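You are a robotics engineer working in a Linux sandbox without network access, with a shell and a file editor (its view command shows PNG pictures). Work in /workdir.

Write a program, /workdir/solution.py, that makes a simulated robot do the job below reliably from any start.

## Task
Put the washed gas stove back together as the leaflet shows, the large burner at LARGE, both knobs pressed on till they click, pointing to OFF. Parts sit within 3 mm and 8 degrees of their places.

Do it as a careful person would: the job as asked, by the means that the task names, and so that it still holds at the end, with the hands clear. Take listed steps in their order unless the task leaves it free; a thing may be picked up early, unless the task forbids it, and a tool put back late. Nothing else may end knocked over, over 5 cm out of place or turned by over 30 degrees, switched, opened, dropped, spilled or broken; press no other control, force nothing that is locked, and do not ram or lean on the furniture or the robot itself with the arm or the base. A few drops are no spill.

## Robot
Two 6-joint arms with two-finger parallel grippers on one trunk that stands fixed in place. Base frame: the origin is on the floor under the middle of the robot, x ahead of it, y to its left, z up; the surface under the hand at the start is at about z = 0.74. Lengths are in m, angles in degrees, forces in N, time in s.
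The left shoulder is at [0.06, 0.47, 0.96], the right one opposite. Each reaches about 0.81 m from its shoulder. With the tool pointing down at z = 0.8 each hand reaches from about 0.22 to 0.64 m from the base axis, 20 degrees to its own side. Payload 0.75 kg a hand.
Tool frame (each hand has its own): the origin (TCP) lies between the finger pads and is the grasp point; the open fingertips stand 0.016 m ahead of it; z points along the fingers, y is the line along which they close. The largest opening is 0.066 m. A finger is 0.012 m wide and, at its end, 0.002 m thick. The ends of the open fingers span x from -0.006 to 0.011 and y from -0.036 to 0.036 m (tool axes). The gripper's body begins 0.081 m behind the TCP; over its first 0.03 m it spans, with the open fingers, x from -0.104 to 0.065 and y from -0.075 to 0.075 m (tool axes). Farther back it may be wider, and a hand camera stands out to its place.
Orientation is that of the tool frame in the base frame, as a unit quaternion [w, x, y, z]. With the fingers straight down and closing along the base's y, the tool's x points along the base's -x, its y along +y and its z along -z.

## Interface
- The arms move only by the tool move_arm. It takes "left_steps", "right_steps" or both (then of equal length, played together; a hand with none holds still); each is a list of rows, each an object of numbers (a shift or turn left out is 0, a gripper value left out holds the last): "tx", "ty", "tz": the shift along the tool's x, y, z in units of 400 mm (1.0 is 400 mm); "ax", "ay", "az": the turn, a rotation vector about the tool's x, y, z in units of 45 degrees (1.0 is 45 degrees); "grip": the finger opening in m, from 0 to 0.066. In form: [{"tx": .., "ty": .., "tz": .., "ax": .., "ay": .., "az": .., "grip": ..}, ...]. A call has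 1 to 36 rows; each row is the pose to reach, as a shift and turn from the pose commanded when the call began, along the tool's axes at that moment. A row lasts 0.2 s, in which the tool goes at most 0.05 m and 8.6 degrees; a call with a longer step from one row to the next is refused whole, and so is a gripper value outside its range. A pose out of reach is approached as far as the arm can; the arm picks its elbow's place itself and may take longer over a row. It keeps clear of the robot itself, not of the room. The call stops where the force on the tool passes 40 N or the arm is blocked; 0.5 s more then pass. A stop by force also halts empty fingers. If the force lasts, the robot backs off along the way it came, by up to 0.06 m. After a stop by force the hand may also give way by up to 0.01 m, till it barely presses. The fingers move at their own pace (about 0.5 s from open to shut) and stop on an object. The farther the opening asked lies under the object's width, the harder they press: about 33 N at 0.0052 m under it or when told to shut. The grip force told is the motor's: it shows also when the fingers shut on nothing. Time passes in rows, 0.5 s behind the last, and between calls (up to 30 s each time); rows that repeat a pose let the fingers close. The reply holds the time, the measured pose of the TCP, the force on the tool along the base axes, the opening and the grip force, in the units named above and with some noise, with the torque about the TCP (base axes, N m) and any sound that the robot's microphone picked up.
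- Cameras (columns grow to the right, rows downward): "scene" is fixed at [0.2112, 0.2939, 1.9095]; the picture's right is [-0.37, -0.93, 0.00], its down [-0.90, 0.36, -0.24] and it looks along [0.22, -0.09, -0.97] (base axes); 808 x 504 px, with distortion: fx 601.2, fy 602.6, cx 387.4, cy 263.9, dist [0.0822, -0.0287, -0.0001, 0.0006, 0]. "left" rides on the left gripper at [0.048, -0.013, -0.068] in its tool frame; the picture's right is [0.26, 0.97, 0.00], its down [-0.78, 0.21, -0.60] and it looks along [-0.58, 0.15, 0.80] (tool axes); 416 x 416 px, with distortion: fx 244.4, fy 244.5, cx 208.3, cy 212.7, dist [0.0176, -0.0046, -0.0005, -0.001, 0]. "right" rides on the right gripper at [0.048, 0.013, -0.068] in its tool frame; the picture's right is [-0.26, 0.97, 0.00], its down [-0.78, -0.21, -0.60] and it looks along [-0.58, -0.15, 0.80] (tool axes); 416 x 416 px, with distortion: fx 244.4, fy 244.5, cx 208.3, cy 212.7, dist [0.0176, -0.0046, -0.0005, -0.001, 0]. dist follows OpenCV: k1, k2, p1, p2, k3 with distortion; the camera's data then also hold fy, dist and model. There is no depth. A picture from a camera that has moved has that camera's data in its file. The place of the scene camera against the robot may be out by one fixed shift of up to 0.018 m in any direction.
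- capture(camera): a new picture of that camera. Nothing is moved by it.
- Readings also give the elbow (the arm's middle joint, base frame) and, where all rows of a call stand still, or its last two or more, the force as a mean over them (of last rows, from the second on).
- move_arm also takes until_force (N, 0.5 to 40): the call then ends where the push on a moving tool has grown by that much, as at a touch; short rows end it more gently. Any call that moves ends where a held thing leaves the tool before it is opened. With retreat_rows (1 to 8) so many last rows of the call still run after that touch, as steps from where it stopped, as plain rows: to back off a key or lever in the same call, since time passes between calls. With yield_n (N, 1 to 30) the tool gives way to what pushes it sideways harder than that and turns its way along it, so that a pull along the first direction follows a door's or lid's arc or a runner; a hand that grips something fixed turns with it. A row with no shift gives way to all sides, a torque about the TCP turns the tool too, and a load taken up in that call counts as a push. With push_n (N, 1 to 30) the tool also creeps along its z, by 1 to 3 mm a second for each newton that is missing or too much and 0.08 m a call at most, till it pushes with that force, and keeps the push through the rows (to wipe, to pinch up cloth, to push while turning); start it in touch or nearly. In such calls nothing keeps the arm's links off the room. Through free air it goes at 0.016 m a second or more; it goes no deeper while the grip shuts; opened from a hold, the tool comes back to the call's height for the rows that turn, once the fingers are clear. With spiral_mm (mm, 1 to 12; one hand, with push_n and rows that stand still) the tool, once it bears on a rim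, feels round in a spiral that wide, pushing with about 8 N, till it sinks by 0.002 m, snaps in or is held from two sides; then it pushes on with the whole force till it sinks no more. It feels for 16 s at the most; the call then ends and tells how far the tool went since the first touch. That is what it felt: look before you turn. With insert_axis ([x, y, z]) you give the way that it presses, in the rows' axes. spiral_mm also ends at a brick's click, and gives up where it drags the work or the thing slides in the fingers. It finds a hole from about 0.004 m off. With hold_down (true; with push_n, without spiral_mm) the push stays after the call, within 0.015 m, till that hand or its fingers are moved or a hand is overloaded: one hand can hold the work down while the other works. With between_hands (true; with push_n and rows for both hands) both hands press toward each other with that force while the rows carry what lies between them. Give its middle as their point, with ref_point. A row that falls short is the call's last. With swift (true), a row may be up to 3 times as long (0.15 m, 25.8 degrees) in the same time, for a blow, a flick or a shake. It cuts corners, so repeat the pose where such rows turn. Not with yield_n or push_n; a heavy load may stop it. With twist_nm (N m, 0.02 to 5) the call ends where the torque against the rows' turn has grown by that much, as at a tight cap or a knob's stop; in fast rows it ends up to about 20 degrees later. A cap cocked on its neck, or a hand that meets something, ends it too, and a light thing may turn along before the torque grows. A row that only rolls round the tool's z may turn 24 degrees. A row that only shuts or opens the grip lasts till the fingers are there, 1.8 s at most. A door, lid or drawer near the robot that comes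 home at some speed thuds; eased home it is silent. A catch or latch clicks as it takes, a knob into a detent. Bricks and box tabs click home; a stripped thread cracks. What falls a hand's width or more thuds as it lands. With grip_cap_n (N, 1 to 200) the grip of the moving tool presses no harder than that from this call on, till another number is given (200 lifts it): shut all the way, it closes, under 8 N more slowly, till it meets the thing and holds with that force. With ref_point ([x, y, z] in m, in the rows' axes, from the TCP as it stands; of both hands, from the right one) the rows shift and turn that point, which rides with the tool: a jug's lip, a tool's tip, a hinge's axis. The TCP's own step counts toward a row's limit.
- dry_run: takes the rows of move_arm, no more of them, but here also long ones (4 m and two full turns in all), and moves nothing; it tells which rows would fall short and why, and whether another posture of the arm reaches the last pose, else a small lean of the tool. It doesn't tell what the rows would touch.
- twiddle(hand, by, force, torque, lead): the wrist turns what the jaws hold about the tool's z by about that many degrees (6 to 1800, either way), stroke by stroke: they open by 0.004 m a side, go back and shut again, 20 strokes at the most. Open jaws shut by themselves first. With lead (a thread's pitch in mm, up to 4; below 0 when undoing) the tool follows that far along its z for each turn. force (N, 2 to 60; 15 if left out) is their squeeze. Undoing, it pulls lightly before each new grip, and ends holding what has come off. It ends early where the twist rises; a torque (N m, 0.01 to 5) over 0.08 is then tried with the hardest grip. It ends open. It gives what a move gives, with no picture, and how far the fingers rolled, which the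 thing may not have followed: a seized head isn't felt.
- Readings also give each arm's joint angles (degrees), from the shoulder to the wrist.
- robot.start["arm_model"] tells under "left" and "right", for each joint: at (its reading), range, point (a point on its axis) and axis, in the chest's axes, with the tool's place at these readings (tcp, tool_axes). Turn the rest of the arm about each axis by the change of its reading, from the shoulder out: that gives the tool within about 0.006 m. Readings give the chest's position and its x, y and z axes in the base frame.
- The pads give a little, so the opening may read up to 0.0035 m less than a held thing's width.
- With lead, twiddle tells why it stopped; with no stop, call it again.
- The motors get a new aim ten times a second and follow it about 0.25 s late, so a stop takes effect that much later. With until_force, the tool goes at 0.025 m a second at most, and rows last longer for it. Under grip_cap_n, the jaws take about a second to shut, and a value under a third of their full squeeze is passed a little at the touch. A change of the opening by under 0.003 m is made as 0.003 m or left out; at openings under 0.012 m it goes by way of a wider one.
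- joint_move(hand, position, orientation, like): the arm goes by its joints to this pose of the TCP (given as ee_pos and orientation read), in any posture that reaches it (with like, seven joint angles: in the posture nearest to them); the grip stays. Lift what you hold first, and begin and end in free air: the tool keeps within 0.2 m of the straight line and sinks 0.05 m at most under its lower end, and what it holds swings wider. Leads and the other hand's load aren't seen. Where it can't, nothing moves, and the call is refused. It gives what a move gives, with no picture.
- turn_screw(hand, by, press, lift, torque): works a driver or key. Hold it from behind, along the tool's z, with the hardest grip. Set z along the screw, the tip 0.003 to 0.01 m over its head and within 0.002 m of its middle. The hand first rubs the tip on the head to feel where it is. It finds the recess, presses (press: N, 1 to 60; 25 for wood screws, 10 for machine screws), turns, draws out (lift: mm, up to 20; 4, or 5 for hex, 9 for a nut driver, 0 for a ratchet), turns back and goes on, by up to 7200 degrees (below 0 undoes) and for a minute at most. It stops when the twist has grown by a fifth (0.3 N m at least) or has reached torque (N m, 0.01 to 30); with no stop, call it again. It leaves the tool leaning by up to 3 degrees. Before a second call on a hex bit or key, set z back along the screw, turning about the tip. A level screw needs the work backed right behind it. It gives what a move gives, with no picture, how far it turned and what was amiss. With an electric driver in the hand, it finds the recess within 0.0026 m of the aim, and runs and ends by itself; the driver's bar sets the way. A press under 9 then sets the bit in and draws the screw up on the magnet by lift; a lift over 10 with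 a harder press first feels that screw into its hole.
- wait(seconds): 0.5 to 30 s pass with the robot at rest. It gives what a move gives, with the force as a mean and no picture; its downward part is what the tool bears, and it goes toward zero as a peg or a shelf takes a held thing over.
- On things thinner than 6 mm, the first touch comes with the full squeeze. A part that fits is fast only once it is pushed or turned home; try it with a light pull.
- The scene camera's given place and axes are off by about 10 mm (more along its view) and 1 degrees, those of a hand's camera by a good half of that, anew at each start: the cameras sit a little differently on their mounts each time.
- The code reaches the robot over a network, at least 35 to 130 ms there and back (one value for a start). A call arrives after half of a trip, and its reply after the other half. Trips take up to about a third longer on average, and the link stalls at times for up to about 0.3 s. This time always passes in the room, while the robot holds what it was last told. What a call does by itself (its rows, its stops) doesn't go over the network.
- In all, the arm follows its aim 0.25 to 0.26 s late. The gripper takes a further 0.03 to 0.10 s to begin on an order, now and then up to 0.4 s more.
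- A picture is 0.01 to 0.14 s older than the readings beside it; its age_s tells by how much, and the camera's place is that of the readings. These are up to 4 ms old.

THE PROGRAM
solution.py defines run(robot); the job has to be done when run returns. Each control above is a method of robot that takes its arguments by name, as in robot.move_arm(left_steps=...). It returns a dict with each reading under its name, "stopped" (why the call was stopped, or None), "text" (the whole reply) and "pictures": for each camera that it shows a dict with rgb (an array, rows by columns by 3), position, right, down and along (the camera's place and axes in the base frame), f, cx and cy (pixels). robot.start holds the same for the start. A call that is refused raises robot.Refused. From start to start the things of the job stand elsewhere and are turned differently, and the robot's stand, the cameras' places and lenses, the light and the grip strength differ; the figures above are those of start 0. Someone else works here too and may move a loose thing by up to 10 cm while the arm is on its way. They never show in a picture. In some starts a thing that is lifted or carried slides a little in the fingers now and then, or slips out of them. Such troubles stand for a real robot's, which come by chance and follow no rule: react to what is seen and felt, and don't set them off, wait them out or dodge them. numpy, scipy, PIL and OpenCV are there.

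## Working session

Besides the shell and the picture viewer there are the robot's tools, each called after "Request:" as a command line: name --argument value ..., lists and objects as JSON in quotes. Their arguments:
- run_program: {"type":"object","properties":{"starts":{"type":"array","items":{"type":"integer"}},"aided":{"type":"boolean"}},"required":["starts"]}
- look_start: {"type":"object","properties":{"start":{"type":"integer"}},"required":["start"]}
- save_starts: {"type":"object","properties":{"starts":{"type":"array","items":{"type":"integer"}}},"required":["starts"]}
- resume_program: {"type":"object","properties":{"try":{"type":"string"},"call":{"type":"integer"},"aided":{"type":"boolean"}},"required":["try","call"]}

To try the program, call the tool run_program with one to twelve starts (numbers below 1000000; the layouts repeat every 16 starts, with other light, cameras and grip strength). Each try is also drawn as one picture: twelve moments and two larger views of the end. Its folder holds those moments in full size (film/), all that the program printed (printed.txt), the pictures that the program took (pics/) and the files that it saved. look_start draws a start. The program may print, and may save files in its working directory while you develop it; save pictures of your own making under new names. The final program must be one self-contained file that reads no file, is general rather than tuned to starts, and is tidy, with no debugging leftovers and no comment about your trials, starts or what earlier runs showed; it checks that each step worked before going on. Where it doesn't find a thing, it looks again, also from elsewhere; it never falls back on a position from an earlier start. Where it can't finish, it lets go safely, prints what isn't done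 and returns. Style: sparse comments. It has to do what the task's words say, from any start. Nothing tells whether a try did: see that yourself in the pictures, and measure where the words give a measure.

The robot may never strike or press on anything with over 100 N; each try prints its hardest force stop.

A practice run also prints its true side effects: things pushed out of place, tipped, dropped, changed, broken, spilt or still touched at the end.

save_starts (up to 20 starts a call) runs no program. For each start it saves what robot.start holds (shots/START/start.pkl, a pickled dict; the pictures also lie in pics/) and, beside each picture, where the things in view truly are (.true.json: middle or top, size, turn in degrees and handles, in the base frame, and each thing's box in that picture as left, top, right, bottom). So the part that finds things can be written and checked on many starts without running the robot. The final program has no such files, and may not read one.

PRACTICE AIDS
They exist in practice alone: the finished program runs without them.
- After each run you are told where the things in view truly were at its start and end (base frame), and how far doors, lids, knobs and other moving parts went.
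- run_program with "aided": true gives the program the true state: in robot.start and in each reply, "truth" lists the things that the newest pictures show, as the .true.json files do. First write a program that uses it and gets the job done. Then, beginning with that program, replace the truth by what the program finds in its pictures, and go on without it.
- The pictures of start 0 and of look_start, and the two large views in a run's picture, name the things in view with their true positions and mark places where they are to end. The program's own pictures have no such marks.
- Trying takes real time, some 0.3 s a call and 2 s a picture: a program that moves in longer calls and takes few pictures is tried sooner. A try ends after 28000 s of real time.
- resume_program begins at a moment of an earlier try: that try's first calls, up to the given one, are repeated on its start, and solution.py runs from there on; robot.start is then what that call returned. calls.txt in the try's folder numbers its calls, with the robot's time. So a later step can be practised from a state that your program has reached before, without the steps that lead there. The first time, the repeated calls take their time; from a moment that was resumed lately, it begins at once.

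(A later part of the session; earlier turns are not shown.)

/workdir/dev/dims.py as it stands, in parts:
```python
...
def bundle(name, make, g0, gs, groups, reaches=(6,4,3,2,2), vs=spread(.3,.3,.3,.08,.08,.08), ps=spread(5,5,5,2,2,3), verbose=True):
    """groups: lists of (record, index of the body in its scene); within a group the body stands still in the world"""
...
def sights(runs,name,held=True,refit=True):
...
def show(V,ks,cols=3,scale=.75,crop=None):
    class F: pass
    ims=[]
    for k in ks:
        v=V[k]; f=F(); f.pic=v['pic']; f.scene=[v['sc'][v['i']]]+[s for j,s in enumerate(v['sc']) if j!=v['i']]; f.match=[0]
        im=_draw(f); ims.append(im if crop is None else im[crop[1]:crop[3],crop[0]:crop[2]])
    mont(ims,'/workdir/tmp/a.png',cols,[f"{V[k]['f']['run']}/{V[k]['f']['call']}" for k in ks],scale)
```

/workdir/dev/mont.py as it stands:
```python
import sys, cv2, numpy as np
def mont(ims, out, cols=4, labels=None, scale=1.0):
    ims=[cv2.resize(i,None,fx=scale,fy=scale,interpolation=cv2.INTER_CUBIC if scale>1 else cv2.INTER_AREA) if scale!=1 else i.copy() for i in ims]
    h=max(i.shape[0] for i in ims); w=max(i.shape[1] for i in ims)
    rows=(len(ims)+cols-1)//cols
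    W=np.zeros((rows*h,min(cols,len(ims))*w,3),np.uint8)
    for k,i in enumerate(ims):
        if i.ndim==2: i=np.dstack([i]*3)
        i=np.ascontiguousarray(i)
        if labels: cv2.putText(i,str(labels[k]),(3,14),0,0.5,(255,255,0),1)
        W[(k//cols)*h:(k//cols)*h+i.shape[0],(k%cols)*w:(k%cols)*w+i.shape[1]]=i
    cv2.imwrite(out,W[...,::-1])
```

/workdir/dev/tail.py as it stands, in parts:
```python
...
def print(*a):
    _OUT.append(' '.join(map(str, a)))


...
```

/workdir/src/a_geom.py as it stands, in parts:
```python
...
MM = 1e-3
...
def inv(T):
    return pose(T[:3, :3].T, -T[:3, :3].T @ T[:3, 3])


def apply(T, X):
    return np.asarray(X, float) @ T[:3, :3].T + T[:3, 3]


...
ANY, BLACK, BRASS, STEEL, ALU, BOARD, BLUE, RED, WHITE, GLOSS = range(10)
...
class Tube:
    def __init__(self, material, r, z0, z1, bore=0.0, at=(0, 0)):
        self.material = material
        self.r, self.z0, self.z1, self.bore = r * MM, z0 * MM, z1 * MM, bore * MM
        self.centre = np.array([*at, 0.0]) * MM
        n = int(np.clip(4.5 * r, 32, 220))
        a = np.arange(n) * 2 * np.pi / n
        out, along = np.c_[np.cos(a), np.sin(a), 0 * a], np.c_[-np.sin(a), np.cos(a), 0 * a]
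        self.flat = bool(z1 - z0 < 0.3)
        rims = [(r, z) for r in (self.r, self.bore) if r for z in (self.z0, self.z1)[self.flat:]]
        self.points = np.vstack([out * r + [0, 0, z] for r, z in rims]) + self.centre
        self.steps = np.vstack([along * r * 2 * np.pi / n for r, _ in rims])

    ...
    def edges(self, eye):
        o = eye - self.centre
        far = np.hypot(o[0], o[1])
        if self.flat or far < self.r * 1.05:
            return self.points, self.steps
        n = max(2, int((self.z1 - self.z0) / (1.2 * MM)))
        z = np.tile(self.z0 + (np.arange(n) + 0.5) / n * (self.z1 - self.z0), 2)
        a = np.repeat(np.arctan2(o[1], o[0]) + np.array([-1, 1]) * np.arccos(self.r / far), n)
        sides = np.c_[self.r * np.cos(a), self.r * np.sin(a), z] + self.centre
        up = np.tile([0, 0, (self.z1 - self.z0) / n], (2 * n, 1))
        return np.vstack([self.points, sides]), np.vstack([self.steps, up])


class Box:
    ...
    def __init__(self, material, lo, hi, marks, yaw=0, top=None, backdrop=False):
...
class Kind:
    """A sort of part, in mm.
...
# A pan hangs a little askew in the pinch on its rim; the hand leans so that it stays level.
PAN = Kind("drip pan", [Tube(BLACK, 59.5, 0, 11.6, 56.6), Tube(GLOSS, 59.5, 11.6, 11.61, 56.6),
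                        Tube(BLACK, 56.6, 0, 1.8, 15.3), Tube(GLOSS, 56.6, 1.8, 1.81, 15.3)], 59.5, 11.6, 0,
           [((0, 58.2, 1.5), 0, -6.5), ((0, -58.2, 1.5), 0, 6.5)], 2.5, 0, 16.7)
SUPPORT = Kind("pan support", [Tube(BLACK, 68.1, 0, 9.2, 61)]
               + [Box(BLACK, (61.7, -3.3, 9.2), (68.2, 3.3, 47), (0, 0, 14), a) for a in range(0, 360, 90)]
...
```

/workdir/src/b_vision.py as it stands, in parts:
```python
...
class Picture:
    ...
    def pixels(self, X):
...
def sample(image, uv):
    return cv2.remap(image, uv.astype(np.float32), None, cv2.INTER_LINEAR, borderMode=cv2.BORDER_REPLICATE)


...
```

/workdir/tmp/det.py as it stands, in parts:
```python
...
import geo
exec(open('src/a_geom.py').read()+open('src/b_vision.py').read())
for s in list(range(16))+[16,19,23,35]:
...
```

```bash
cd /workdir; cat dev/tail.py dev/off.py dev/dims.py dev/show.py dev/build.sh tmp/t2.py tmp/pl.py
```

```text
# ================= development wrapper =================
import pickle as _pk, traceback as _tb, time as _time
_LOG, _FITS, _J = [], [], []
np.set_printoptions(suppress=True, linewidth=200, precision=1)


class _Rec:
    def __init__(s, robot):
        s._r, s.start, s.Refused = robot, robot.start, robot.Refused
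        _LOG.append(('start', {}, robot.start))

    def __getattr__(s, name):
        def call(**kw):
            r = getattr(s._r, name)(**kw)
            _LOG.append((name, kw, r))
            if name != 'capture':
                extra = [l for l in r['text'].split('\n') if l and not l.startswith(('left_', 'right_', 'chest', 'clock', 'left joints', 'right joints', 'stops so', 'truth'))]
                if extra or r['stopped']: _p('   !!', r['stopped'], extra)
            return r
        return call


def _p(*a):
    print('%3d' % (len(_LOG) - 1), *a)


def _wrap(cls, name, after=None, before=None):
    f = getattr(cls, name)
    def g(*a, **k):
        if before: before(*a, **k)
        try:
            r = f(*a, **k)
        except Miss as e:
            if name in ('sight', 'watch', 'check_hold'): _p('  MISS', name, e, _m())
            raise
        if after: after(r, *a, **k)
        return r
    setattr(cls, name, g)


def _m():
    f = _FITS[-1]
    return 'm ' + ' '.join('%.2f/%d' % ms for ms in zip(f.match, f.seen))


def _six(T):
    return '%s %s' % (T[:3, 3] * 1e3, rotvec(T[:3, :3]) / DEG)


def _fit_after(r, f, pic, *a, **k):
    f.pic, f.call = pic, len(_LOG) - 1
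    _FITS.append(f)
    import sys
    f.stage = [fr.name for fr in _tb.extract_stack() if fr.name in ('sight', 'watch', 'check_hold', 'calibrate', 'find_fingers', 'survey', 'start_up')][-1:]
    f.cam = None
    if _J and _J[0].out is not None:
        f.cam = _J[0].out.pose @ _J[0].out.mount
        f.arm = (_J[0].out.name, _J[0].out.opening, _J[0].out.held is not None)


def _name(body):
    for k in KINDS:
        if body is k.body: return k.name
    return 'table' if body is TABLE else 'stove' if len(body) > 8 else 'fingers'


def _watch(r, j, arm, part, side, *a, **k):
    o = inv(j.guide(part.kind, side)) @ r; c = j.bench.seat(part.kind, side)
    _p('  watch' if arm.held else '  CHECK', o[:3, 3] * 1e3, 'lean %.1f' % lean_of(o), 'yaw %.1f' % wrap(yaw_of(o), part.kind.period) if part.kind.period else '', 'err', _six(inv(c) @ a[0].error @ c), _m(), 'F', arm.reply[arm.name + '_contact_force'])


_wrap(Fit, '__init__', _fit_after)
_wrap(Job, 'find_fingers', lambda r, j, arm: _p('fingers', _six(inv(arm.mount) @ arm.given_mount), _m()))
_wrap(Job, 'solve_offsets', lambda r, j: _p(' view', j.views[-1][0].offsets, _m(), _six(inv(j.views[-1][0].forward(j.views[-1][1] + j.views[-1][0].offsets) @ j.views[-1][0].mount @ j.views[-1][2]) @ j.bench.stove)))
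_wrap(Job, '__init__', lambda r, j, *a: _J.append(j))
_wrap(Job, 'start_up', lambda r, j: (0, _p('stove', _six(j.bench.stove), [a.give.T.round(2).tolist() for a in j.arms])))
_wrap(Job, 'survey', lambda r, j, *a: _p('survey', [(p.kind.name, *(p.T[:2, 3] * 1e3).round().astype(int).tolist()) for p in j.bench.loose]))
_wrap(Job, 'pick', None, lambda j, arm, part, grip: _p('PICK', part.kind.name, arm.name, 'tilt %.0f' % (180 - lean_of(grip)), 't=%.0f' % arm.reply['clock']))
_wrap(Job, 'sight', lambda r, j, arm, part, *a, **k: _p('  sight', (inv(part.T) @ r)[:3, 3] * 1e3, 'z %.1f' % ((r[2, 3] - BOARD_Z) * 1e3), 'pad', apply(inv(r) @ arm.pose, PAD) * 1e3, _m()))
_wrap(Job, 'check_hold', lambda r, j, arm, *a: _p('  hold pad', apply(inv(arm.hold), PAD) * 1e3, 'lean %.1f' % lean_of(arm.pose @ arm.hold), 'w %.1f' % (arm.opening * 1e3), _m()))
_wrap(Job, 'watch', _watch)
_wrap(Job, 'put_down', lambda r, j, arm, part, spot: _p('PUT', spot[:3, 3] * 1e3))
_run = run
_print = print
_OUT = []


def print(*a):
    _OUT.append(' '.join(map(str, a)))


def run(robot):
    t0 = _time.process_time()
    try:
        _run(_Rec(robot))
    except Exception:
        print(_tb.format_exc())
    finally:
        print('cpu %.0f s, pictures %d' % (_time.process_time() - t0, sum(l[0] == 'capture' for l in _LOG)))
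        _print('\n'.join([l[:200] for l in _OUT if not l[:3].strip().isdigit() or 'MISS' in l][-12:]))
        if 'OFFLINE' not in globals():
            open('trace.txt', 'w').write('\n'.join(_OUT) + '\n')
            last = {f.call: f for f in _FITS}
            fits = [dict(call=f.call, stage=f.stage, cam=f.cam, arm=getattr(f, 'arm', None), match=f.match, seen=f.seen, scene=[(_name(b), T) for b, T in f.scene]) for f in last.values()]
            _pk.dump((_LOG, fits), open('log.pkl', 'wb'))
            for call, f in last.items():
                cv2.imwrite('fit%03d.jpg' % call, _draw(f)[..., ::-1], [1, 88])


def _draw(f, k=2):
    im = cv2.resize((255 * (f.pic.rgb / 255.) ** 0.7).astype(np.uint8), None, fx=k, fy=k, interpolation=cv2.INTER_CUBIC)
    for i in range(len(f.match)):
        o = Outline(f.pic, f.scene, i)
        for u, v in (o.uv + 0.5) * k - 0.5:
            cv2.circle(im, (int(round(u * 8)), int(round(v * 8))), 6, [(0, 255, 0), (255, 0, 255), (0, 255, 255), (255, 255, 0)][i % 4], -1, cv2.LINE_AA, 3)
    return im[::-1, ::-1] if im.shape[0] == im.shape[1] else im
"""offline helpers: load(run) -> records with pictures and scenes rebuilt from the present sources"""
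import sys,glob,pickle,time; sys.path.insert(0,'/workdir/dev')
from mont import mont
OFFLINE=True
exec(''.join(open(f).read()+'\n' for f in sorted(glob.glob('/workdir/src/*.py'))))
_t=open('/workdir/dev/tail.py').read(); exec(_t[_t.index('def _draw'):])
np.set_printoptions(suppress=True,linewidth=200,precision=2)
BY={k.name:k for k in KINDS}
def load(n):
    L,F=pickle.load(open(glob.glob('/workdir/runs/%03d_*/log.pkl'%n)[0],'rb'))
    for f in F:
        f['run']=n; f['data']=list(L[f['call']][2]['pictures'].values())[0]; f['stage']=f['stage'][0]
        f['truth']=L[f['call']][2].get('truth',[])
    return L,F
def scene_of(f,bodies={}):
    return [(bodies[n] if n in bodies else BY[n].body if n in BY else TABLE if n=='table' else stove_model(1) if n=='stove' else finger_model(f['arm'][1]),T) for n,T in f['scene']]
def six(T): return np.r_[T[:3,3]*1e3,rotvec(T[:3,:3])/DEG]
exec(open('/workdir/dev/off.py').read())
def bundle(name, make, g0, gs, groups, reaches=(6,4,3,2,2), vs=spread(.3,.3,.3,.08,.08,.08), ps=spread(5,5,5,2,2,3), verbose=True):
    """groups: lists of (record, index of the body in its scene); within a group the body stands still in the world"""
    g=np.array(g0,float); gs=np.array(gs,float); ng=len(g)
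    V=[]
    for gi,G in enumerate(groups):
        f,i=G[-1]; W=f['cam']@f['scene'][i][1]
        for f,i in G: V.append(dict(f=f,i=i,gi=gi,pic=Picture(f['data']),T0=inv(f['cam'])@W))
    n=ng+6*len(groups)+6*len(V); sig=np.r_[gs,np.tile(ps,len(groups)),np.tile(vs,len(V))]; u=np.zeros(n)
    def parts(k,v): return np.r_[0:ng,ng+6*v['gi']:ng+6*v['gi']+6,ng+6*len(groups)+6*k:ng+6*len(groups)+6*k+6]
    def Tof(v,x): return v['T0']@nudge(x[ng:ng+6])@nudge(x[ng+6:])
    for reach in reaches:
        S=[]
        bodies=[make(g+(u[:ng]+1e-4*e)*gs) for e in np.vstack([np.zeros(ng),np.eye(ng)])]
        for k,v in enumerate(V):
            ix=parts(k,v); x=u[ix]*sig[ix]; T=Tof(v,x); sc=scene_of(v['f'],{name:bodies[0]}); sc[v['i']]=(bodies[0],T); v['sc']=sc
            o=Outline(v['pic'],sc,v['i'])
            if len(o.P)<5: continue
            o.seek(v['pic'],reach); eye=inv(T)[:3,3]
            full=[np.vstack([s.edges(eye)[0] for s in b]) for b in bodies]
            D={tuple(p):j for j,p in enumerate(full[0])}; idx=[D[tuple(p)] for p in o.P]
            mis=lambda P,T:((v['pic'].pixels(apply(T,P))-o.found)*o.normal).sum(1)
            r=mis(o.P,T); J=[(mis(F[idx],T)-r)*1e4 if len(F)==len(full[0]) else 0*r for F in full[1:]]
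            J+=[(mis(o.P,Tof(v,x+1e-4*sig[ix]*e))-r)*1e4 for e in np.eye(len(ix))[ng:]]
            S.append((ix,r,np.stack(J,1),o.weight,v,o))
        step=np.zeros(n)
        for scale in np.geomspace(reach,max(.6,reach/5),6):
            H=np.eye(n); b=u.copy()
            for ix,r,J,w0,v,o in S:
                w=w0/(1+((r+J@step[ix])/scale)**2)**2/1.2**2
                H[np.ix_(ix,ix)]+=J.T@(J*w[:,None]); b[ix]+=J.T@(w*r)
            step=-np.linalg.solve(H,b)
        u+=step
    for ix,r,J,w0,v,o in S: v['match']=np.array([w0@(np.abs(r+J@step[ix])<1)/(o.span.sum()+3)])
    out=g+u[:ng]*gs
    if verbose: print(name,'views',len(S),'match %.2f'%np.mean([v['match'][0] for *_,v,o in S]),'\n  ',out,'\n  ',np.sqrt(np.diag(np.linalg.inv(H))[:ng])*gs)
    return out,[v for *_,v,o in S]
def sights(runs,name,held=True,refit=True):
    G=[]
    for n in runs:
        L,F=load(n); cur=None
        for f in F:
            if f['scene'][0][0]!=name or f['stage'] not in('sight','check_hold','watch') or f['match'][0]<.4: cur=None; continue
            if f['stage']=='sight':
                if refit:
                    sc=scene_of(f); T,fit=home_in(Picture(f['data']),BY[name],sc[0][1],sc[1:],6,spread(4,4,3,1,1,6),(-4,0,4),[np.eye(4)]); f['scene'][0]=(name,T)
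                if cur is None or len(cur)>=3 and np.linalg.norm((f['cam']-cur[-1][0]['cam'])[:3,3])>.03: cur=[]; G.append(cur)
                if len(cur)<3: cur.append((f,0))
            else:
                cur=None
                if held and f['stage']=='check_hold': G.append([(f,0)])
    return G
def show(V,ks,cols=3,scale=.75,crop=None):
    class F: pass
    ims=[]
    for k in ks:
        v=V[k]; f=F(); f.pic=v['pic']; f.scene=[v['sc'][v['i']]]+[s for j,s in enumerate(v['sc']) if j!=v['i']]; f.match=[0]
        im=_draw(f); ims.append(im if crop is None else im[crop[1]:crop[3],crop[0]:crop[2]])
    mont(ims,'/workdir/tmp/a.png',cols,[f"{V[k]['f']['run']}/{V[k]['f']['call']}" for k in ks],scale)
"""show.py RUN call[,call...] [cols] [scale] [crop x0,y0,x1,y1] -> tmp/a.png"""
import sys,glob,cv2; sys.path.insert(0,'/workdir/dev')
from mont import mont
run=glob.glob('/workdir/runs/%03d_*'%int(sys.argv[1]))[0]; calls=[int(c) for c in sys.argv[2].split(',')]
ims=[cv2.imread(f'{run}/fit{c:03d}.jpg')[...,::-1] for c in calls]
if len(sys.argv)>5:
    x0,y0,x1,y1=map(int,sys.argv[5].split(',')); ims=[i[y0:y1,x0:x1] for i in ims]
mont(ims,'/workdir/tmp/a.png',int(sys.argv[3]) if len(sys.argv)>3 else 2,calls,float(sys.argv[4]) if len(sys.argv)>4 else 1.0)
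#!/bin/bash
# build.sh [dev|final] [extra.py]
cd /workdir
out=solution.py; : > $out
for f in src/*.py $2; do [ -s $out ] && printf '\n\n' >> $out; cat $f >> $out; done
[ "$1" = dev ] && cat dev/tail.py >> $out
python3 -m py_compile $out && wc -l $out
exec(open('dev/dims.py').read())
def pan(g):
    r,h,ri,f,rh,z0=g
    return [Tube(BLACK,r,z0,h,ri),Tube(GLOSS,r,h,h+.01,ri),Tube(BLACK,ri,0,f,rh),Tube(GLOSS,ri,f,f+.01,rh)]
G=sights((10,11,12),'drip pan',False)
print([len(g) for g in G])
g,V=bundle('drip pan',pan,[58.5,11.6,55.6,1.8,15.3,0.3],[2,2,2,1,1,1],G,(10,8,6,4,3,2,2))
print(np.array([v['match'][0] for v in V]))
show(V,[3,5,8,11],4,.58)
import sys,time,glob; sys.path.insert(0,'dev')
import geo
exec(''.join(open(f).read() for f in sorted(glob.glob('src/*.py'))))
def world(s):
    TR={}
    for ss in [x for x in list(range(16))+[16,19,23,35] if x%16==s]:
        for t in geo.truth(ss): TR[(t['name'],tuple(t['centre']))]=t
    TR=list(TR.values())
    st=[t for t in TR if 'gas stove' in t['name']][0]; R=rz(st['yaw']+90); TS=pose(R,np.array(st['centre'])*[1,1,0]+[0,0,.802]+R@[-0.007,0,0])
    b=Bench(TS,1)
    for t in TR:
        for k in KINDS:
            if k.name in t['name']: b.loose.append(Part(k,pose(rz(t['yaw']+{KNOB:90,SUPPORT:45}.get(k,0)),[*t['centre'][:2],BOARD_Z])))
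    return b
if __name__=='__main__':
  class Rb: start=geo.start(0)
  arms=[Arm(Rb,'left'),Arm(Rb,'right')]
  for s in range(16):
    b=world(s); out=[]; t0=time.time()
    for kinds in STEPS:
        for side,k in ((1,kinds[0]),(-1,kinds[1])):
            C=[p for p in b.loose if p.kind is k]; G=b.seat(k,side)
            if not C: out.append('  ?   '); b.fitted[side].append(Part(k,G)); continue
            p=max(C,key=lambda p:p.T[1,3]*side)
            txt=''
            for leg in range(3):
                c,a,g,T=b.plan(arms,p,G)
                if a is None: txt+='FAIL'; break
                txt+=f"{a.name[0]}{180-lean_of(g):.0f}:{c:.1f}"
                if T is G: break
                txt+=f"({p.T[0,3]:.2f},{p.T[1,3]:.2f}>{T[0,3]:.2f},{T[1,3]:.2f})"; p.T=T
            out.append(txt)
            b.loose.remove(p); p.T=G; b.fitted[side].append(p)
    print(f'{s:2d}',b.stove[:2,3].round(2),' '.join(out),f'{time.time()-t0:.0f}s')
```

```bash
cd /workdir; cat > tmp/t3.py <<'E'
exec(open('dev/dims.py').read())
G=sights((10,11,12),'drip pan',False)
ims=[]
for g in G[:4]:
    for f,i in g[:1]:
        rgb=f['data']['rgb'][::-1,::-1]
        ims.append(cv2.resize((255*(rgb/255.)**.6).astype(np.uint8),None,fx=2,fy=2,interpolation=cv2.INTER_CUBIC))
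print(len(G))
mont(ims[:2],'tmp/a.png',2,['a','b'],1.0)
E
python3 tmp/t3.py
```

```text
8
```

View /workdir/tmp/a.png

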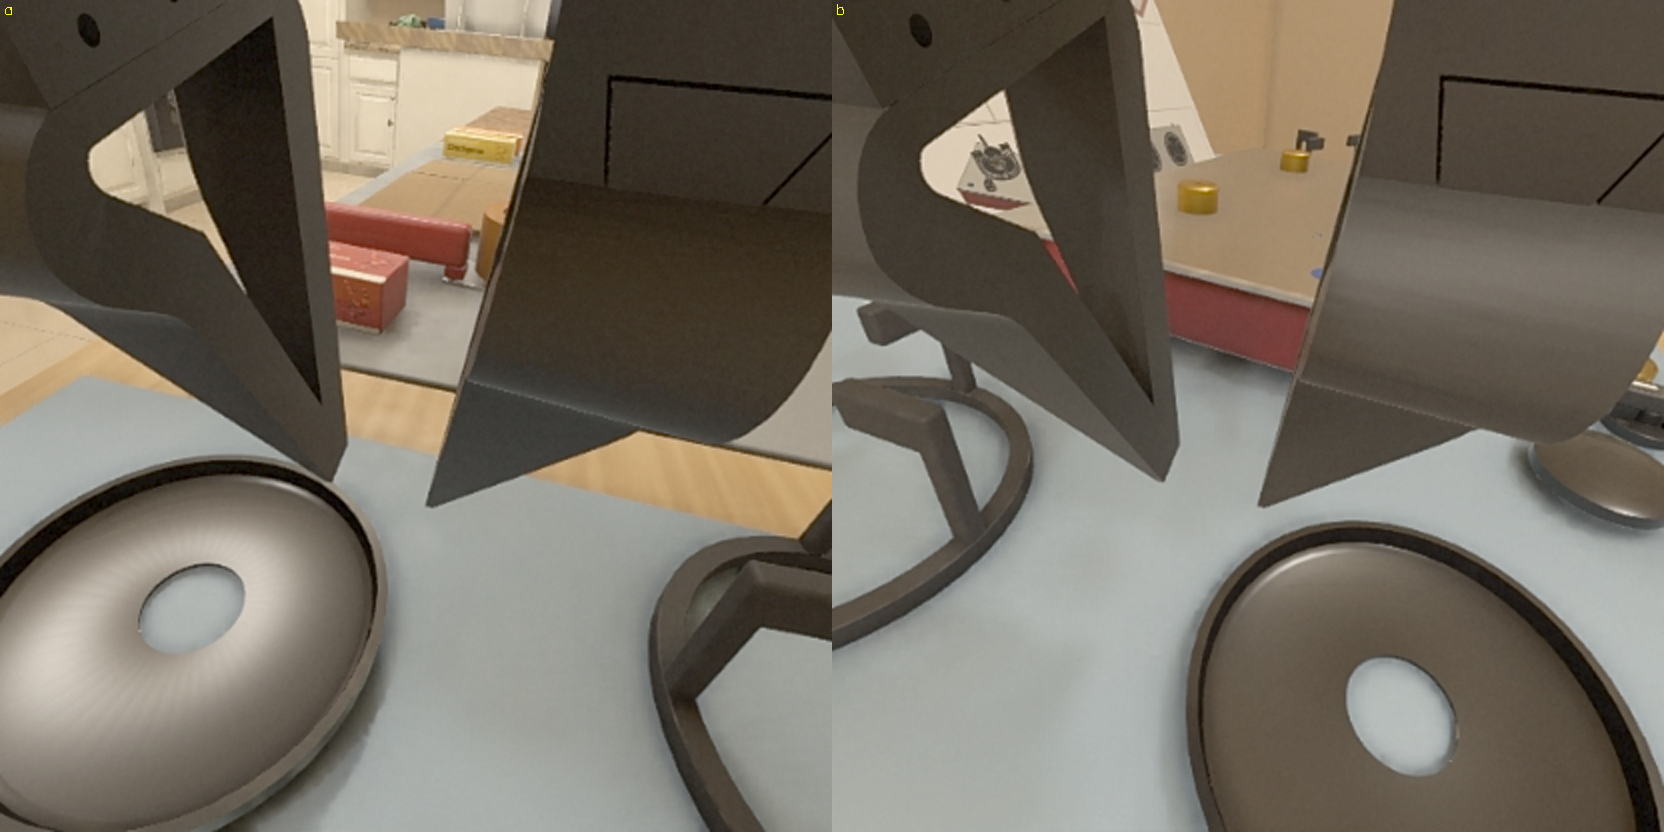

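```bash
cd /workdir; cat > tmp/t2.py <<'E'
exec(open('dev/dims.py').read())
def pan(g):
    r,h,ri,f,rh,z0,fh=g
    return [Tube(BLACK,r,z0,h,ri),Tube(GLOSS,r,h,h+.01,ri),Tube(GLOSS,ri,f,f+.01,ri-6),Tube(BLACK,ri-6,0,fh,rh),Tube(GLOSS,ri-6,fh,fh+.01,rh)]
G=sights((10,11,12),'drip pan',False)
print([len(g) for g in G])
for z0,f in((3,4),(2,2.5),(4.5,5)):
  g,V=bundle('drip pan',pan,[59.5,12,56.6,f,15.3,z0,2],[.05,.05,2,2,1,2,1],G,(10,8,6,4,3,2,2))
  print(np.array([v['match'][0] for v in V]))
  if z0==3: show(V,[3,5,8,11],2,.9)
E
time python3 tmp/t2.py
```

```text
[3, 3, 3, 3, 3, 3, 3, 3]
drip pan views 24 match 0.50 
   [59.53 12.07 59.54  0.02 15.21  2.67  3.13] 
   [0.05 0.04 0.05 0.1  0.02 0.06 0.05]
[0.43 0.48 0.5  0.56 0.57 0.53 0.6  0.56 0.46 0.63 0.62 0.6  0.44 0.49 0.46 0.44 0.44 0.44 0.45 0.44 0.45 0.44 0.45 0.45]
drip pan views 24 match 0.48 
   [59.54 12.12 59.54 -0.09 15.2   1.23  3.36] 
   [0.05 0.04 0.05 0.12 0.02 0.07 0.04]
[0.43 0.37 0.37 0.6  0.55 0.51 0.69 0.49 0.44 0.56 0.64 0.58 0.46 0.39 0.48 0.46 0.35 0.47 0.48 0.33 0.47 0.46 0.34 0.47]
drip pan views 24 match 0.57 
   [59.53 12.   59.65  1.97 15.27  7.01  1.9 ] 
   [0.05 0.05 0.1  0.1  0.03 1.18 0.05]
[0.46 0.62 0.67 0.51 0.65 0.64 0.53 0.62 0.63 0.63 0.54 0.67 0.38 0.61 0.65 0.39 0.59 0.65 0.4  0.59 0.65 0.38 0.59 0.65]
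real	1m6.276s
user	1m6.065s
sys	0m0.704s
```

```bash
cd /workdir; cat > tmp/t3.py <<'E'
exec(open('dev/dims.py').read())
G=sights((10,11,12),'drip pan',False)
ims=[]
for gi,k in ((0,2),(1,1),(3,2),(5,0)):
    f,i=G[gi][k]; pic=Picture(f['data']); T=f['scene'][0][1]; eye=inv(T)[:3,3]; print(f['run'],f['call'],eye*1e3,f['match'])
    img=(255*(pic.rgb/255.)**.5).astype(np.uint8)
    a=np.radians(np.arange(0,360,.5)); r=np.arange(44,76,.2)*MM
    X=np.stack([r[:,None]*np.cos(a),r[:,None]*np.sin(a),0*r[:,None]*a+.0116],-1)
    im=sample(img,pic.pixels(apply(T,X)))
    for rr,zz,c in ((59.5,0,(255,0,0)),(59.5,11.6,(0,255,0)),(56.6,1.8,(0,255,255)),(56.6,11.6,(255,255,0))):
        P=np.c_[rr*np.cos(a[::8]),rr*np.sin(a[::8]),0*a[::8]+zz]*MM
        Q=eye+(P-eye)*((.0116-eye[2])/(P[:,2]-eye[2]))[:,None]
        for q in Q:
            v=int(round((np.hypot(q[0],q[1])/MM-44)/.2)); u=int(round(np.degrees(np.arctan2(q[1],q[0]))%360/.5))%720
            if 0<=v<len(r): im[v,u]=c
    ims.append(cv2.resize(im,None,fx=2,fy=1.6,interpolation=cv2.INTER_NEAREST))
cv2.imwrite('tmp/a.png',np.vstack(ims)[...,::-1])
E
python3 tmp/t3.py
```

```text
10 44 [ 73.88 -66.78  78.9 ] [0.57]
11 39 [ 22.39  75.99 100.44] [0.82]
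11 94 [ 87.08 -75.32  35.36] [0.7]
12 63 [ 66.45 -85.72 151.55] [0.54]
```

View /workdir/tmp/a.png

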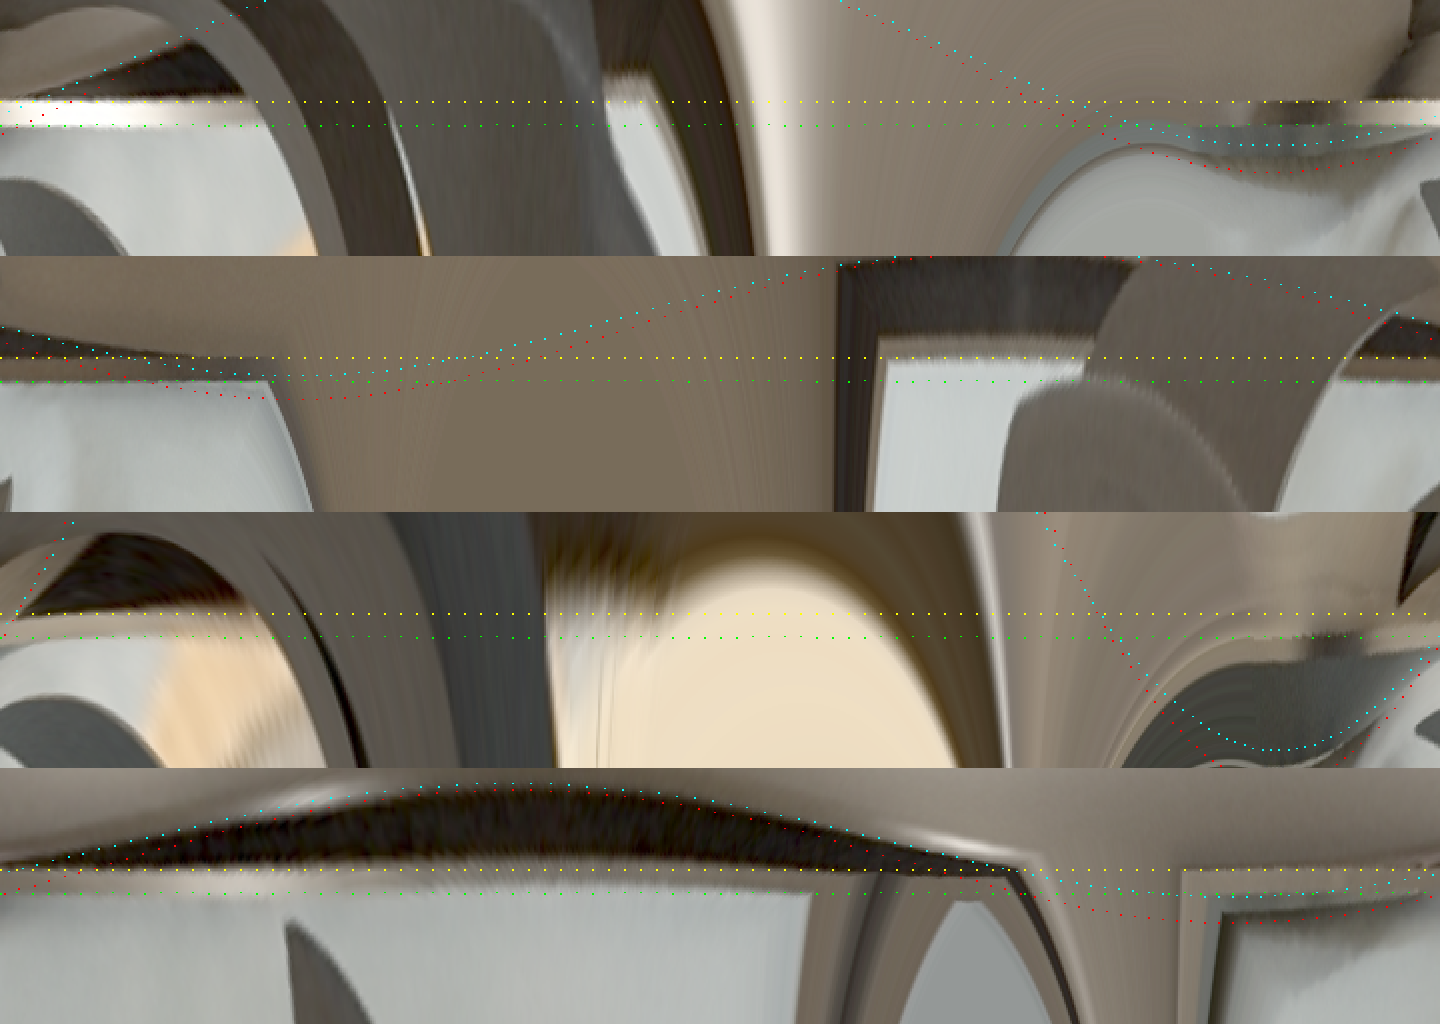

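```bash
cd /workdir; cat > tmp/t2.py <<'E'
exec(open('dev/dims.py').read())
def pan(g):
    r,h,ri,f,rh,rb,rf=g
    return [Tube(BLACK,rb,0,h,rb-.2),Tube(BLACK,r,h-.4,h,ri),Tube(GLOSS,r,h,h+.01,ri),Tube(BLACK,rb-.2,0,f,rh),Tube(GLOSS,rf,f,f+.01,rh)]
g=[59.5,12,56.6,2,15.3,57.2,55]
for it in range(2):
  PAN.body[:]=pan(g)
  G=sights((10,11,12),'drip pan',False)
  g,V=bundle('drip pan',pan,g,[.3,.5,.5,.5,.5,1,1],G,(4,3,2,2,2))
  print(np.array([v['match'][0] for v in V]))
show(V,[3,5,8,11],2,.9)
E
time python3 tmp/t2.py
```

```text
drip pan views 24 match 0.74 
   [59.7  10.89 56.65  1.9  15.27 57.54 57.26] 
   [0.11 0.05 0.11 0.04 0.03 0.14 0.12]
[0.8  0.72 0.75 0.9  0.9  0.78 0.92 0.66 0.66 0.73 0.77 0.7  0.75 0.67 0.71 0.76 0.67 0.68 0.76 0.65 0.7  0.76 0.66 0.69]
drip pan views 24 match 0.74 
   [59.66 10.91 56.65  1.95 15.26 56.84 57.  ] 
   [0.11 0.05 0.11 0.05 0.03 0.11 0.11]
[0.84 0.69 0.75 0.89 0.82 0.76 0.93 0.73 0.6  0.66 0.8  0.74 0.8  0.64 0.71 0.81 0.64 0.69 0.8  0.63 0.71 0.8  0.64 0.7 ]
real	1m31.818s
user	1m31.765s
sys	0m0.440s
```

View /workdir/tmp/a.png

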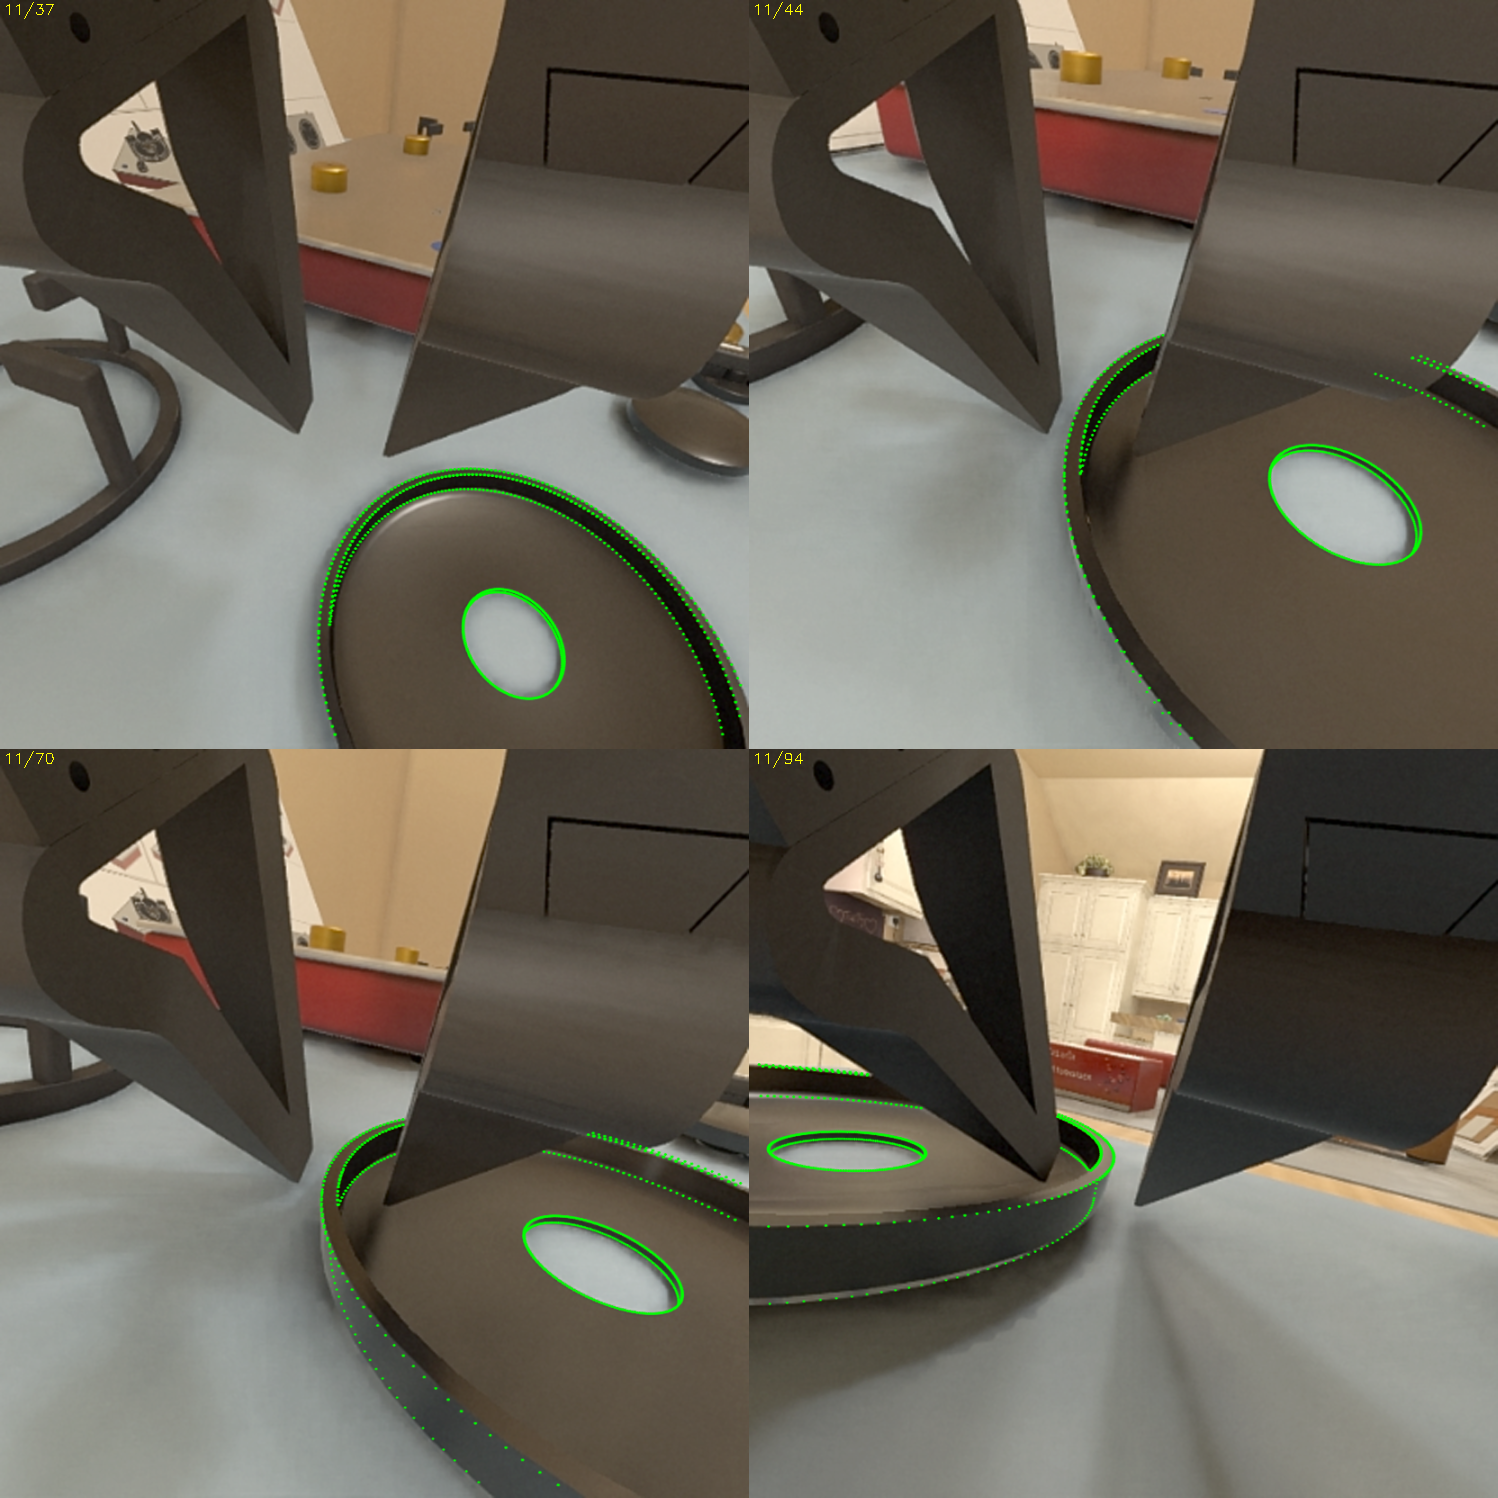

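```bash
cd /workdir; python3 - <<'E'
s=open('src/a_geom.py').read()
s=s.replace('''    def __init__(self, material, r, z0, z1, bore=0.0, at=(0, 0)):
        self.material = material
''','''    def __init__(self, material, r, z0, z1, bore=0.0, at=(0, 0), marked=True):
        self.material = material
''')
s=s.replace('''        n = int(np.clip(4.5 * r, 32, 220))
        a = np.arange(n) * 2 * np.pi / n
''','''        n = int(np.clip(4.5 * r, 32, 220))
        a = np.arange(n * marked) * 2 * np.pi / n
''')
s=s.replace("if self.flat or far < self.r * 1.05:","if self.flat or far < self.r * 1.05 or not len(self.points):")
open('src/a_geom.py','w').write(s)
E
cat > tmp/t2.py <<'E'
exec(open('dev/dims.py').read())
def pan(g):
    r,h,ri,f,rh=g
    return [Tube(BLACK,r-.2,0,h,ri,marked=False),Tube(ANY,r,0,h,r-.2,marked=False),Tube(GLOSS,r,h,h+.01,ri),Tube(BLACK,ri,0,f,rh,marked=False),Tube(GLOSS,ri,f,f+.01,rh),Tube(BLACK,rh,0,.01)]
def pan(g):
    r,h,ri,f,rh=g
    return [Tube(BLACK,r-.2,0,h,ri,marked=False),Tube(ANY,r,0,h,r-.2,marked=False),Tube(GLOSS,r,h,h+.01,ri),Tube(BLACK,ri,0,f,rh),Tube(GLOSS,ri,f,f+.01,rh)]
g=[59.5,12,56.6,2,15.3]
for it in range(2):
  PAN.body[:]=pan(g)
  G=sights((10,11,12),'drip pan',False)
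  g,V=bundle('drip pan',pan,g,[.3,.5,.5,.5,.5],G,(4,3,2,2,2))
  print(np.array([v['match'][0] for v in V]))
show(V,[3,5,8,11],2,.7)
E
time python3 tmp/t2.py
```

```text
drip pan views 24 match 0.67 
   [59.65 11.04 56.78  1.92 15.21] 
   [0.12 0.06 0.11 0.05 0.04]
[0.8  0.74 0.81 0.82 0.77 0.79 0.8  0.81 0.64 0.64 0.73 0.68 0.7  0.44 0.6  0.69 0.47 0.6  0.69 0.45 0.61 0.7  0.46 0.6 ]
drip pan views 24 match 0.76 
   [59.56 10.75 56.76  2.03 15.21] 
   [0.12 0.06 0.11 0.05 0.03]
[0.8  0.8  0.76 0.81 0.83 0.75 0.86 0.78 0.68 0.78 0.71 0.71 0.73 0.81 0.71 0.73 0.8  0.7  0.74 0.8  0.71 0.74 0.78 0.71]
real	0m55.937s
user	0m55.826s
sys	0m0.496s
```

```bash
cd /workdir; python3 - <<'E'
s=open('src/a_geom.py').read()
i=s.index('PAN = Kind('); j=s.index('SUPPORT = Kind(')
s=s[:i]+'''PAN = Kind("drip pan", [Tube(BLACK, 59.4, 0, 11, 56.7, marked=False), Tube(ANY, 59.6, 0, 11, 59.4, marked=False),
                        Tube(GLOSS, 59.6, 11, 11.01, 56.7), Tube(BLACK, 56.7, 0, 2, 15.2),
                        Tube(GLOSS, 56.7, 2, 2.01, 15.2)], 59.6, 11.6, 0,
           [((0, 58.2, 1.5), 0, -6.5), ((0, -58.2, 1.5), 0, 6.5)], 2.5, 0, 16.7)
'''+s[j:]
open('src/a_geom.py','w').write(s)
E
dev/build.sh dev
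```

```text
1291 solution.py
```

Request:
run_program --starts '[8]' --aided true

```text
start 8: the program ran to its end; ended at 141 s after 62 calls; force stops 0; side effects: stove pan large is still touched; picture: runs/013_start8/film.png
truly, at the start (base frame, m): table-top gas stove middle [0.565, 0.134, 0.782], turned -90.0 degrees; drip pan middle [0.389, 0.474, 0.752], turned -126.0 degrees; large burner base middle [0.39, 0.227, 0.761], turned 99.0 degrees; large flame ring middle [0.309, 0.211, 0.752], turned -91.0 degrees; large burner cap middle [0.326, 0.339, 0.754], turned -90.0 degrees; pan support middle [0.597, 0.493, 0.776], turned 139.0 degrees; drip pan middle [0.388, -0.213, 0.752], turned 126.0 degrees; small burner base middle [0.394, -0.001, 0.761], turned -30.0 degrees; small flame ring middle [0.386, 0.1, 0.752], turned 93.0 degrees; small burner cap middle [0.287, 0.118, 0.754], turned 134.0 degrees; pan support middle [0.619, -0.233, 0.776], turned 117.0 degrees; stove knob middle [0.297, 0.272, 0.758], turned -88.0 degrees; stove knob middle [0.312, -0.027, 0.758], turned -126.0 degrees
truly, at the end (base frame, m): table-top gas stove middle [0.565, 0.134, 0.782], turned -90.0 degrees; drip pan middle [0.587, 0.234, 0.809], turned 106.0 degrees; large burner base middle [0.39, 0.227, 0.761], turned 99.0 degrees; large flame ring middle [0.309, 0.211, 0.752], turned -91.0 degrees; large burner cap middle [0.326, 0.339, 0.754], turned -90.0 degrees; pan support middle [0.597, 0.493, 0.776], turned 139.0 degrees; drip pan middle [0.388, -0.213, 0.752], turned 126.0 degrees; small burner base middle [0.394, -0.001, 0.761], turned -30.0 degrees; small flame ring middle [0.386, 0.1, 0.752], turned 93.0 degrees; small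 burner cap middle [0.287, 0.118, 0.754], turned 134.0 degrees; pan support middle [0.619, -0.233, 0.776], turned 117.0 degrees; stove knob middle [0.297, 0.272, 0.758], turned -88.0 degrees; stove knob middle [0.312, -0.027, 0.758], turned -126.0 degrees; blue work board middle [0.59, 0.134, 0.743], turned -90.0 degrees; leaflet middle [0.814, 0.134, 0.879], turned -90.0 degrees
truly, parts that move: brown carton right bottom flap turns from 90 (shut) to 0 (open) degrees: -0 at the start, -0 to -0 on the way, -0 at the end
 62   MISS watch the drip pan is not where it should be m 0.28/209 0.55/47
the drip pan is not where it should be
cpu 28 s, pictures 26
```

```bash
cd /workdir; tail -32 runs/013_start8/trace.txt; ls runs/013_start8 | tr '\n' ' '
```

```text
  7 fingers [ 6.6 -1.8  8.9] [0.2 0.  0.2] m 0.97/167
  8  view [-0.7  0.1 -0.3  0.2  1.   1.6] m 0.94/174 [-0.   0.   0.1] [-0.   0.1 -0. ]
 10  view [-0.5 -0.1 -0.1  0.2  0.7  1.9] m 0.79/247 [0.  0.1 0.1] [-0.  -0.2  0. ]
 12  view [-0.7  0.2 -0.5  0.4  0.9  1.4] m 0.85/213 [-0.1 -0.2 -1. ] [ 0.8 -0.   0.5]
 14  view [-1.   0.2 -0.4  0.4  1.   1.1] m 0.79/154 [-0.8  0.2  0.3] [-0.   0.5 -0.2]
 16  view [-1.2  0.2 -0.6  0.5  1.1  0.8] m 0.63/202 [-0.9 -0.6  0.3] [ 0.1  0.  -0. ]
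 18  view [-1.   0.1 -0.4  0.4  1.   1.1] m 0.90/235 [0.1 1.  0.2] [ 0.  -0.2  0.1]
 21 fingers [ -0.5  -1.9 -11.7] [ 0.1 -0.  -0.5] m 0.91/146
 22  view [-1.8 -1.   1.9  3.7  1.1 -4.7] m 0.87/285 [ 0.  -0.2 -0.1] [0.2 0.  0.1]
 24  view [-1.9 -0.6  1.2  3.8  1.5 -4.9] m 0.89/191 [-0.  -0.5 -0. ] [0.  0.2 0. ]
 26  view [-1.9 -0.6  1.1  3.8  1.6 -4.9] m 0.81/366 [-0.2  0.2 -0.4] [0.  0.  0.1]
 28  view [-1.8 -0.2  0.4  3.8  1.8 -4.7] m 0.76/220 [ 0.4  0.6 -0.3] [0.4 0.1 0.2]
 30  view [-1.8 -0.2  0.4  3.8  1.9 -4.6] m 0.87/283 [ 0.4 -0.4 -0.3] [-0.1 -0.1 -0.1]
 32  view [-1.7 -0.2  0.4  3.8  1.8 -4.4] m 0.81/215 [-0.9 -0.1  0.5] [0.4 0.8 0.2]
 34 stove [555.8 134.6 802. ] [ 0.   0.  -0.2] [[[0.1, -0.16, 0.15, -0.03, -0.11, 0.07], [0.35, 0.53, 0.47, -0.04, 0.18, 0.35]], [[0.03, -0.05, 0.17, 0.09, -0.12, 0.01], [0.3, 0.64, 0.41, 0.05, -0.03, 0.29]]]
 35 survey [('drip pan', 387, 475), ('drip pan', 386, -208), ('large burner base', 388, 229), ('small burner base', 393, 2), ('large flame ring', 308, 213), ('small flame ring', 384, 102), ('large burner cap', 324, 340), ('small burner cap', 285, 118), ('pan support', 614, -229), ('pan support', 595, 494), ('knob', 310, -24), ('knob', 296, 274)]
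 35 PICK drip pan left tilt 19 t=46
 37   sight [0.2 2.9 2.1] z 1.9 pad [ 56.3 -10.2  82.8] m 0.75/659
 40   sight [0.3 0.2 0.2] z 2.1 pad [57.1 -9.1 31. ] m 0.74/431
 44   sight [ 0.6 -0.3  0.2] z 2.3 pad [57.7 -8.2  8.3] m 0.74/360
 46   sight [-0.3 -0.1 -0.2] z 2.1 pad [57.4 -8.8  8.6] m 0.73/363
 49   hold pad [ 53.4 -11.4   4.7] lean 1.2 w 2.3 m 0.75/296
 51   hold pad [ 56.6 -15.4  11.4] lean 3.2 w 2.3 m 0.56/295
 52   watch [ 4.  -2.6 46. ] lean 3.4  err [1.  1.4 0.4] [-0.1 -0.  -0.1] m 0.61/292 0.86/56 F [0.1, -0.2, -0.6]
 54   watch [-3.1  0.4 33.2] lean 1.3  err [1.3 0.6 0.6] [ 0.1  0.  -0.2] m 0.54/295 0.94/49 F [0.2, 0.5, -1.2]
 60   watch [ 0.1 -0.1 18. ] lean 1.1  err [1.2 0.4 0.8] [ 0.1 -0.  -0.1] m 0.56/291 0.91/58 F [0.8, -0.4, -0.9]
 62   MISS watch the drip pan is not where it should be m 0.28/209 0.55/47
the drip pan is not where it should be
cpu 28 s, pictures 26
calls.txt film film.png fit005.jpg fit007.jpg fit008.jpg fit010.jpg fit012.jpg fit014.jpg fit016.jpg fit018.jpg fit021.jpg fit022.jpg fit024.jpg fit026.jpg fit028.jpg fit030.jpg fit032.jpg fit035.jpg fit037.jpg fit040.jpg fit044.jpg fit046.jpg fit049.jpg fit051.jpg fit052.jpg fit054.jpg fit060.jpg fit062.jpg log.pkl pics printed.txt solution.py trace.txt 
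```

```bash
cd /workdir; python3 dev/show.py 13 49,51,52,54,60,62 3 0.75
```

```text
(no output)
```

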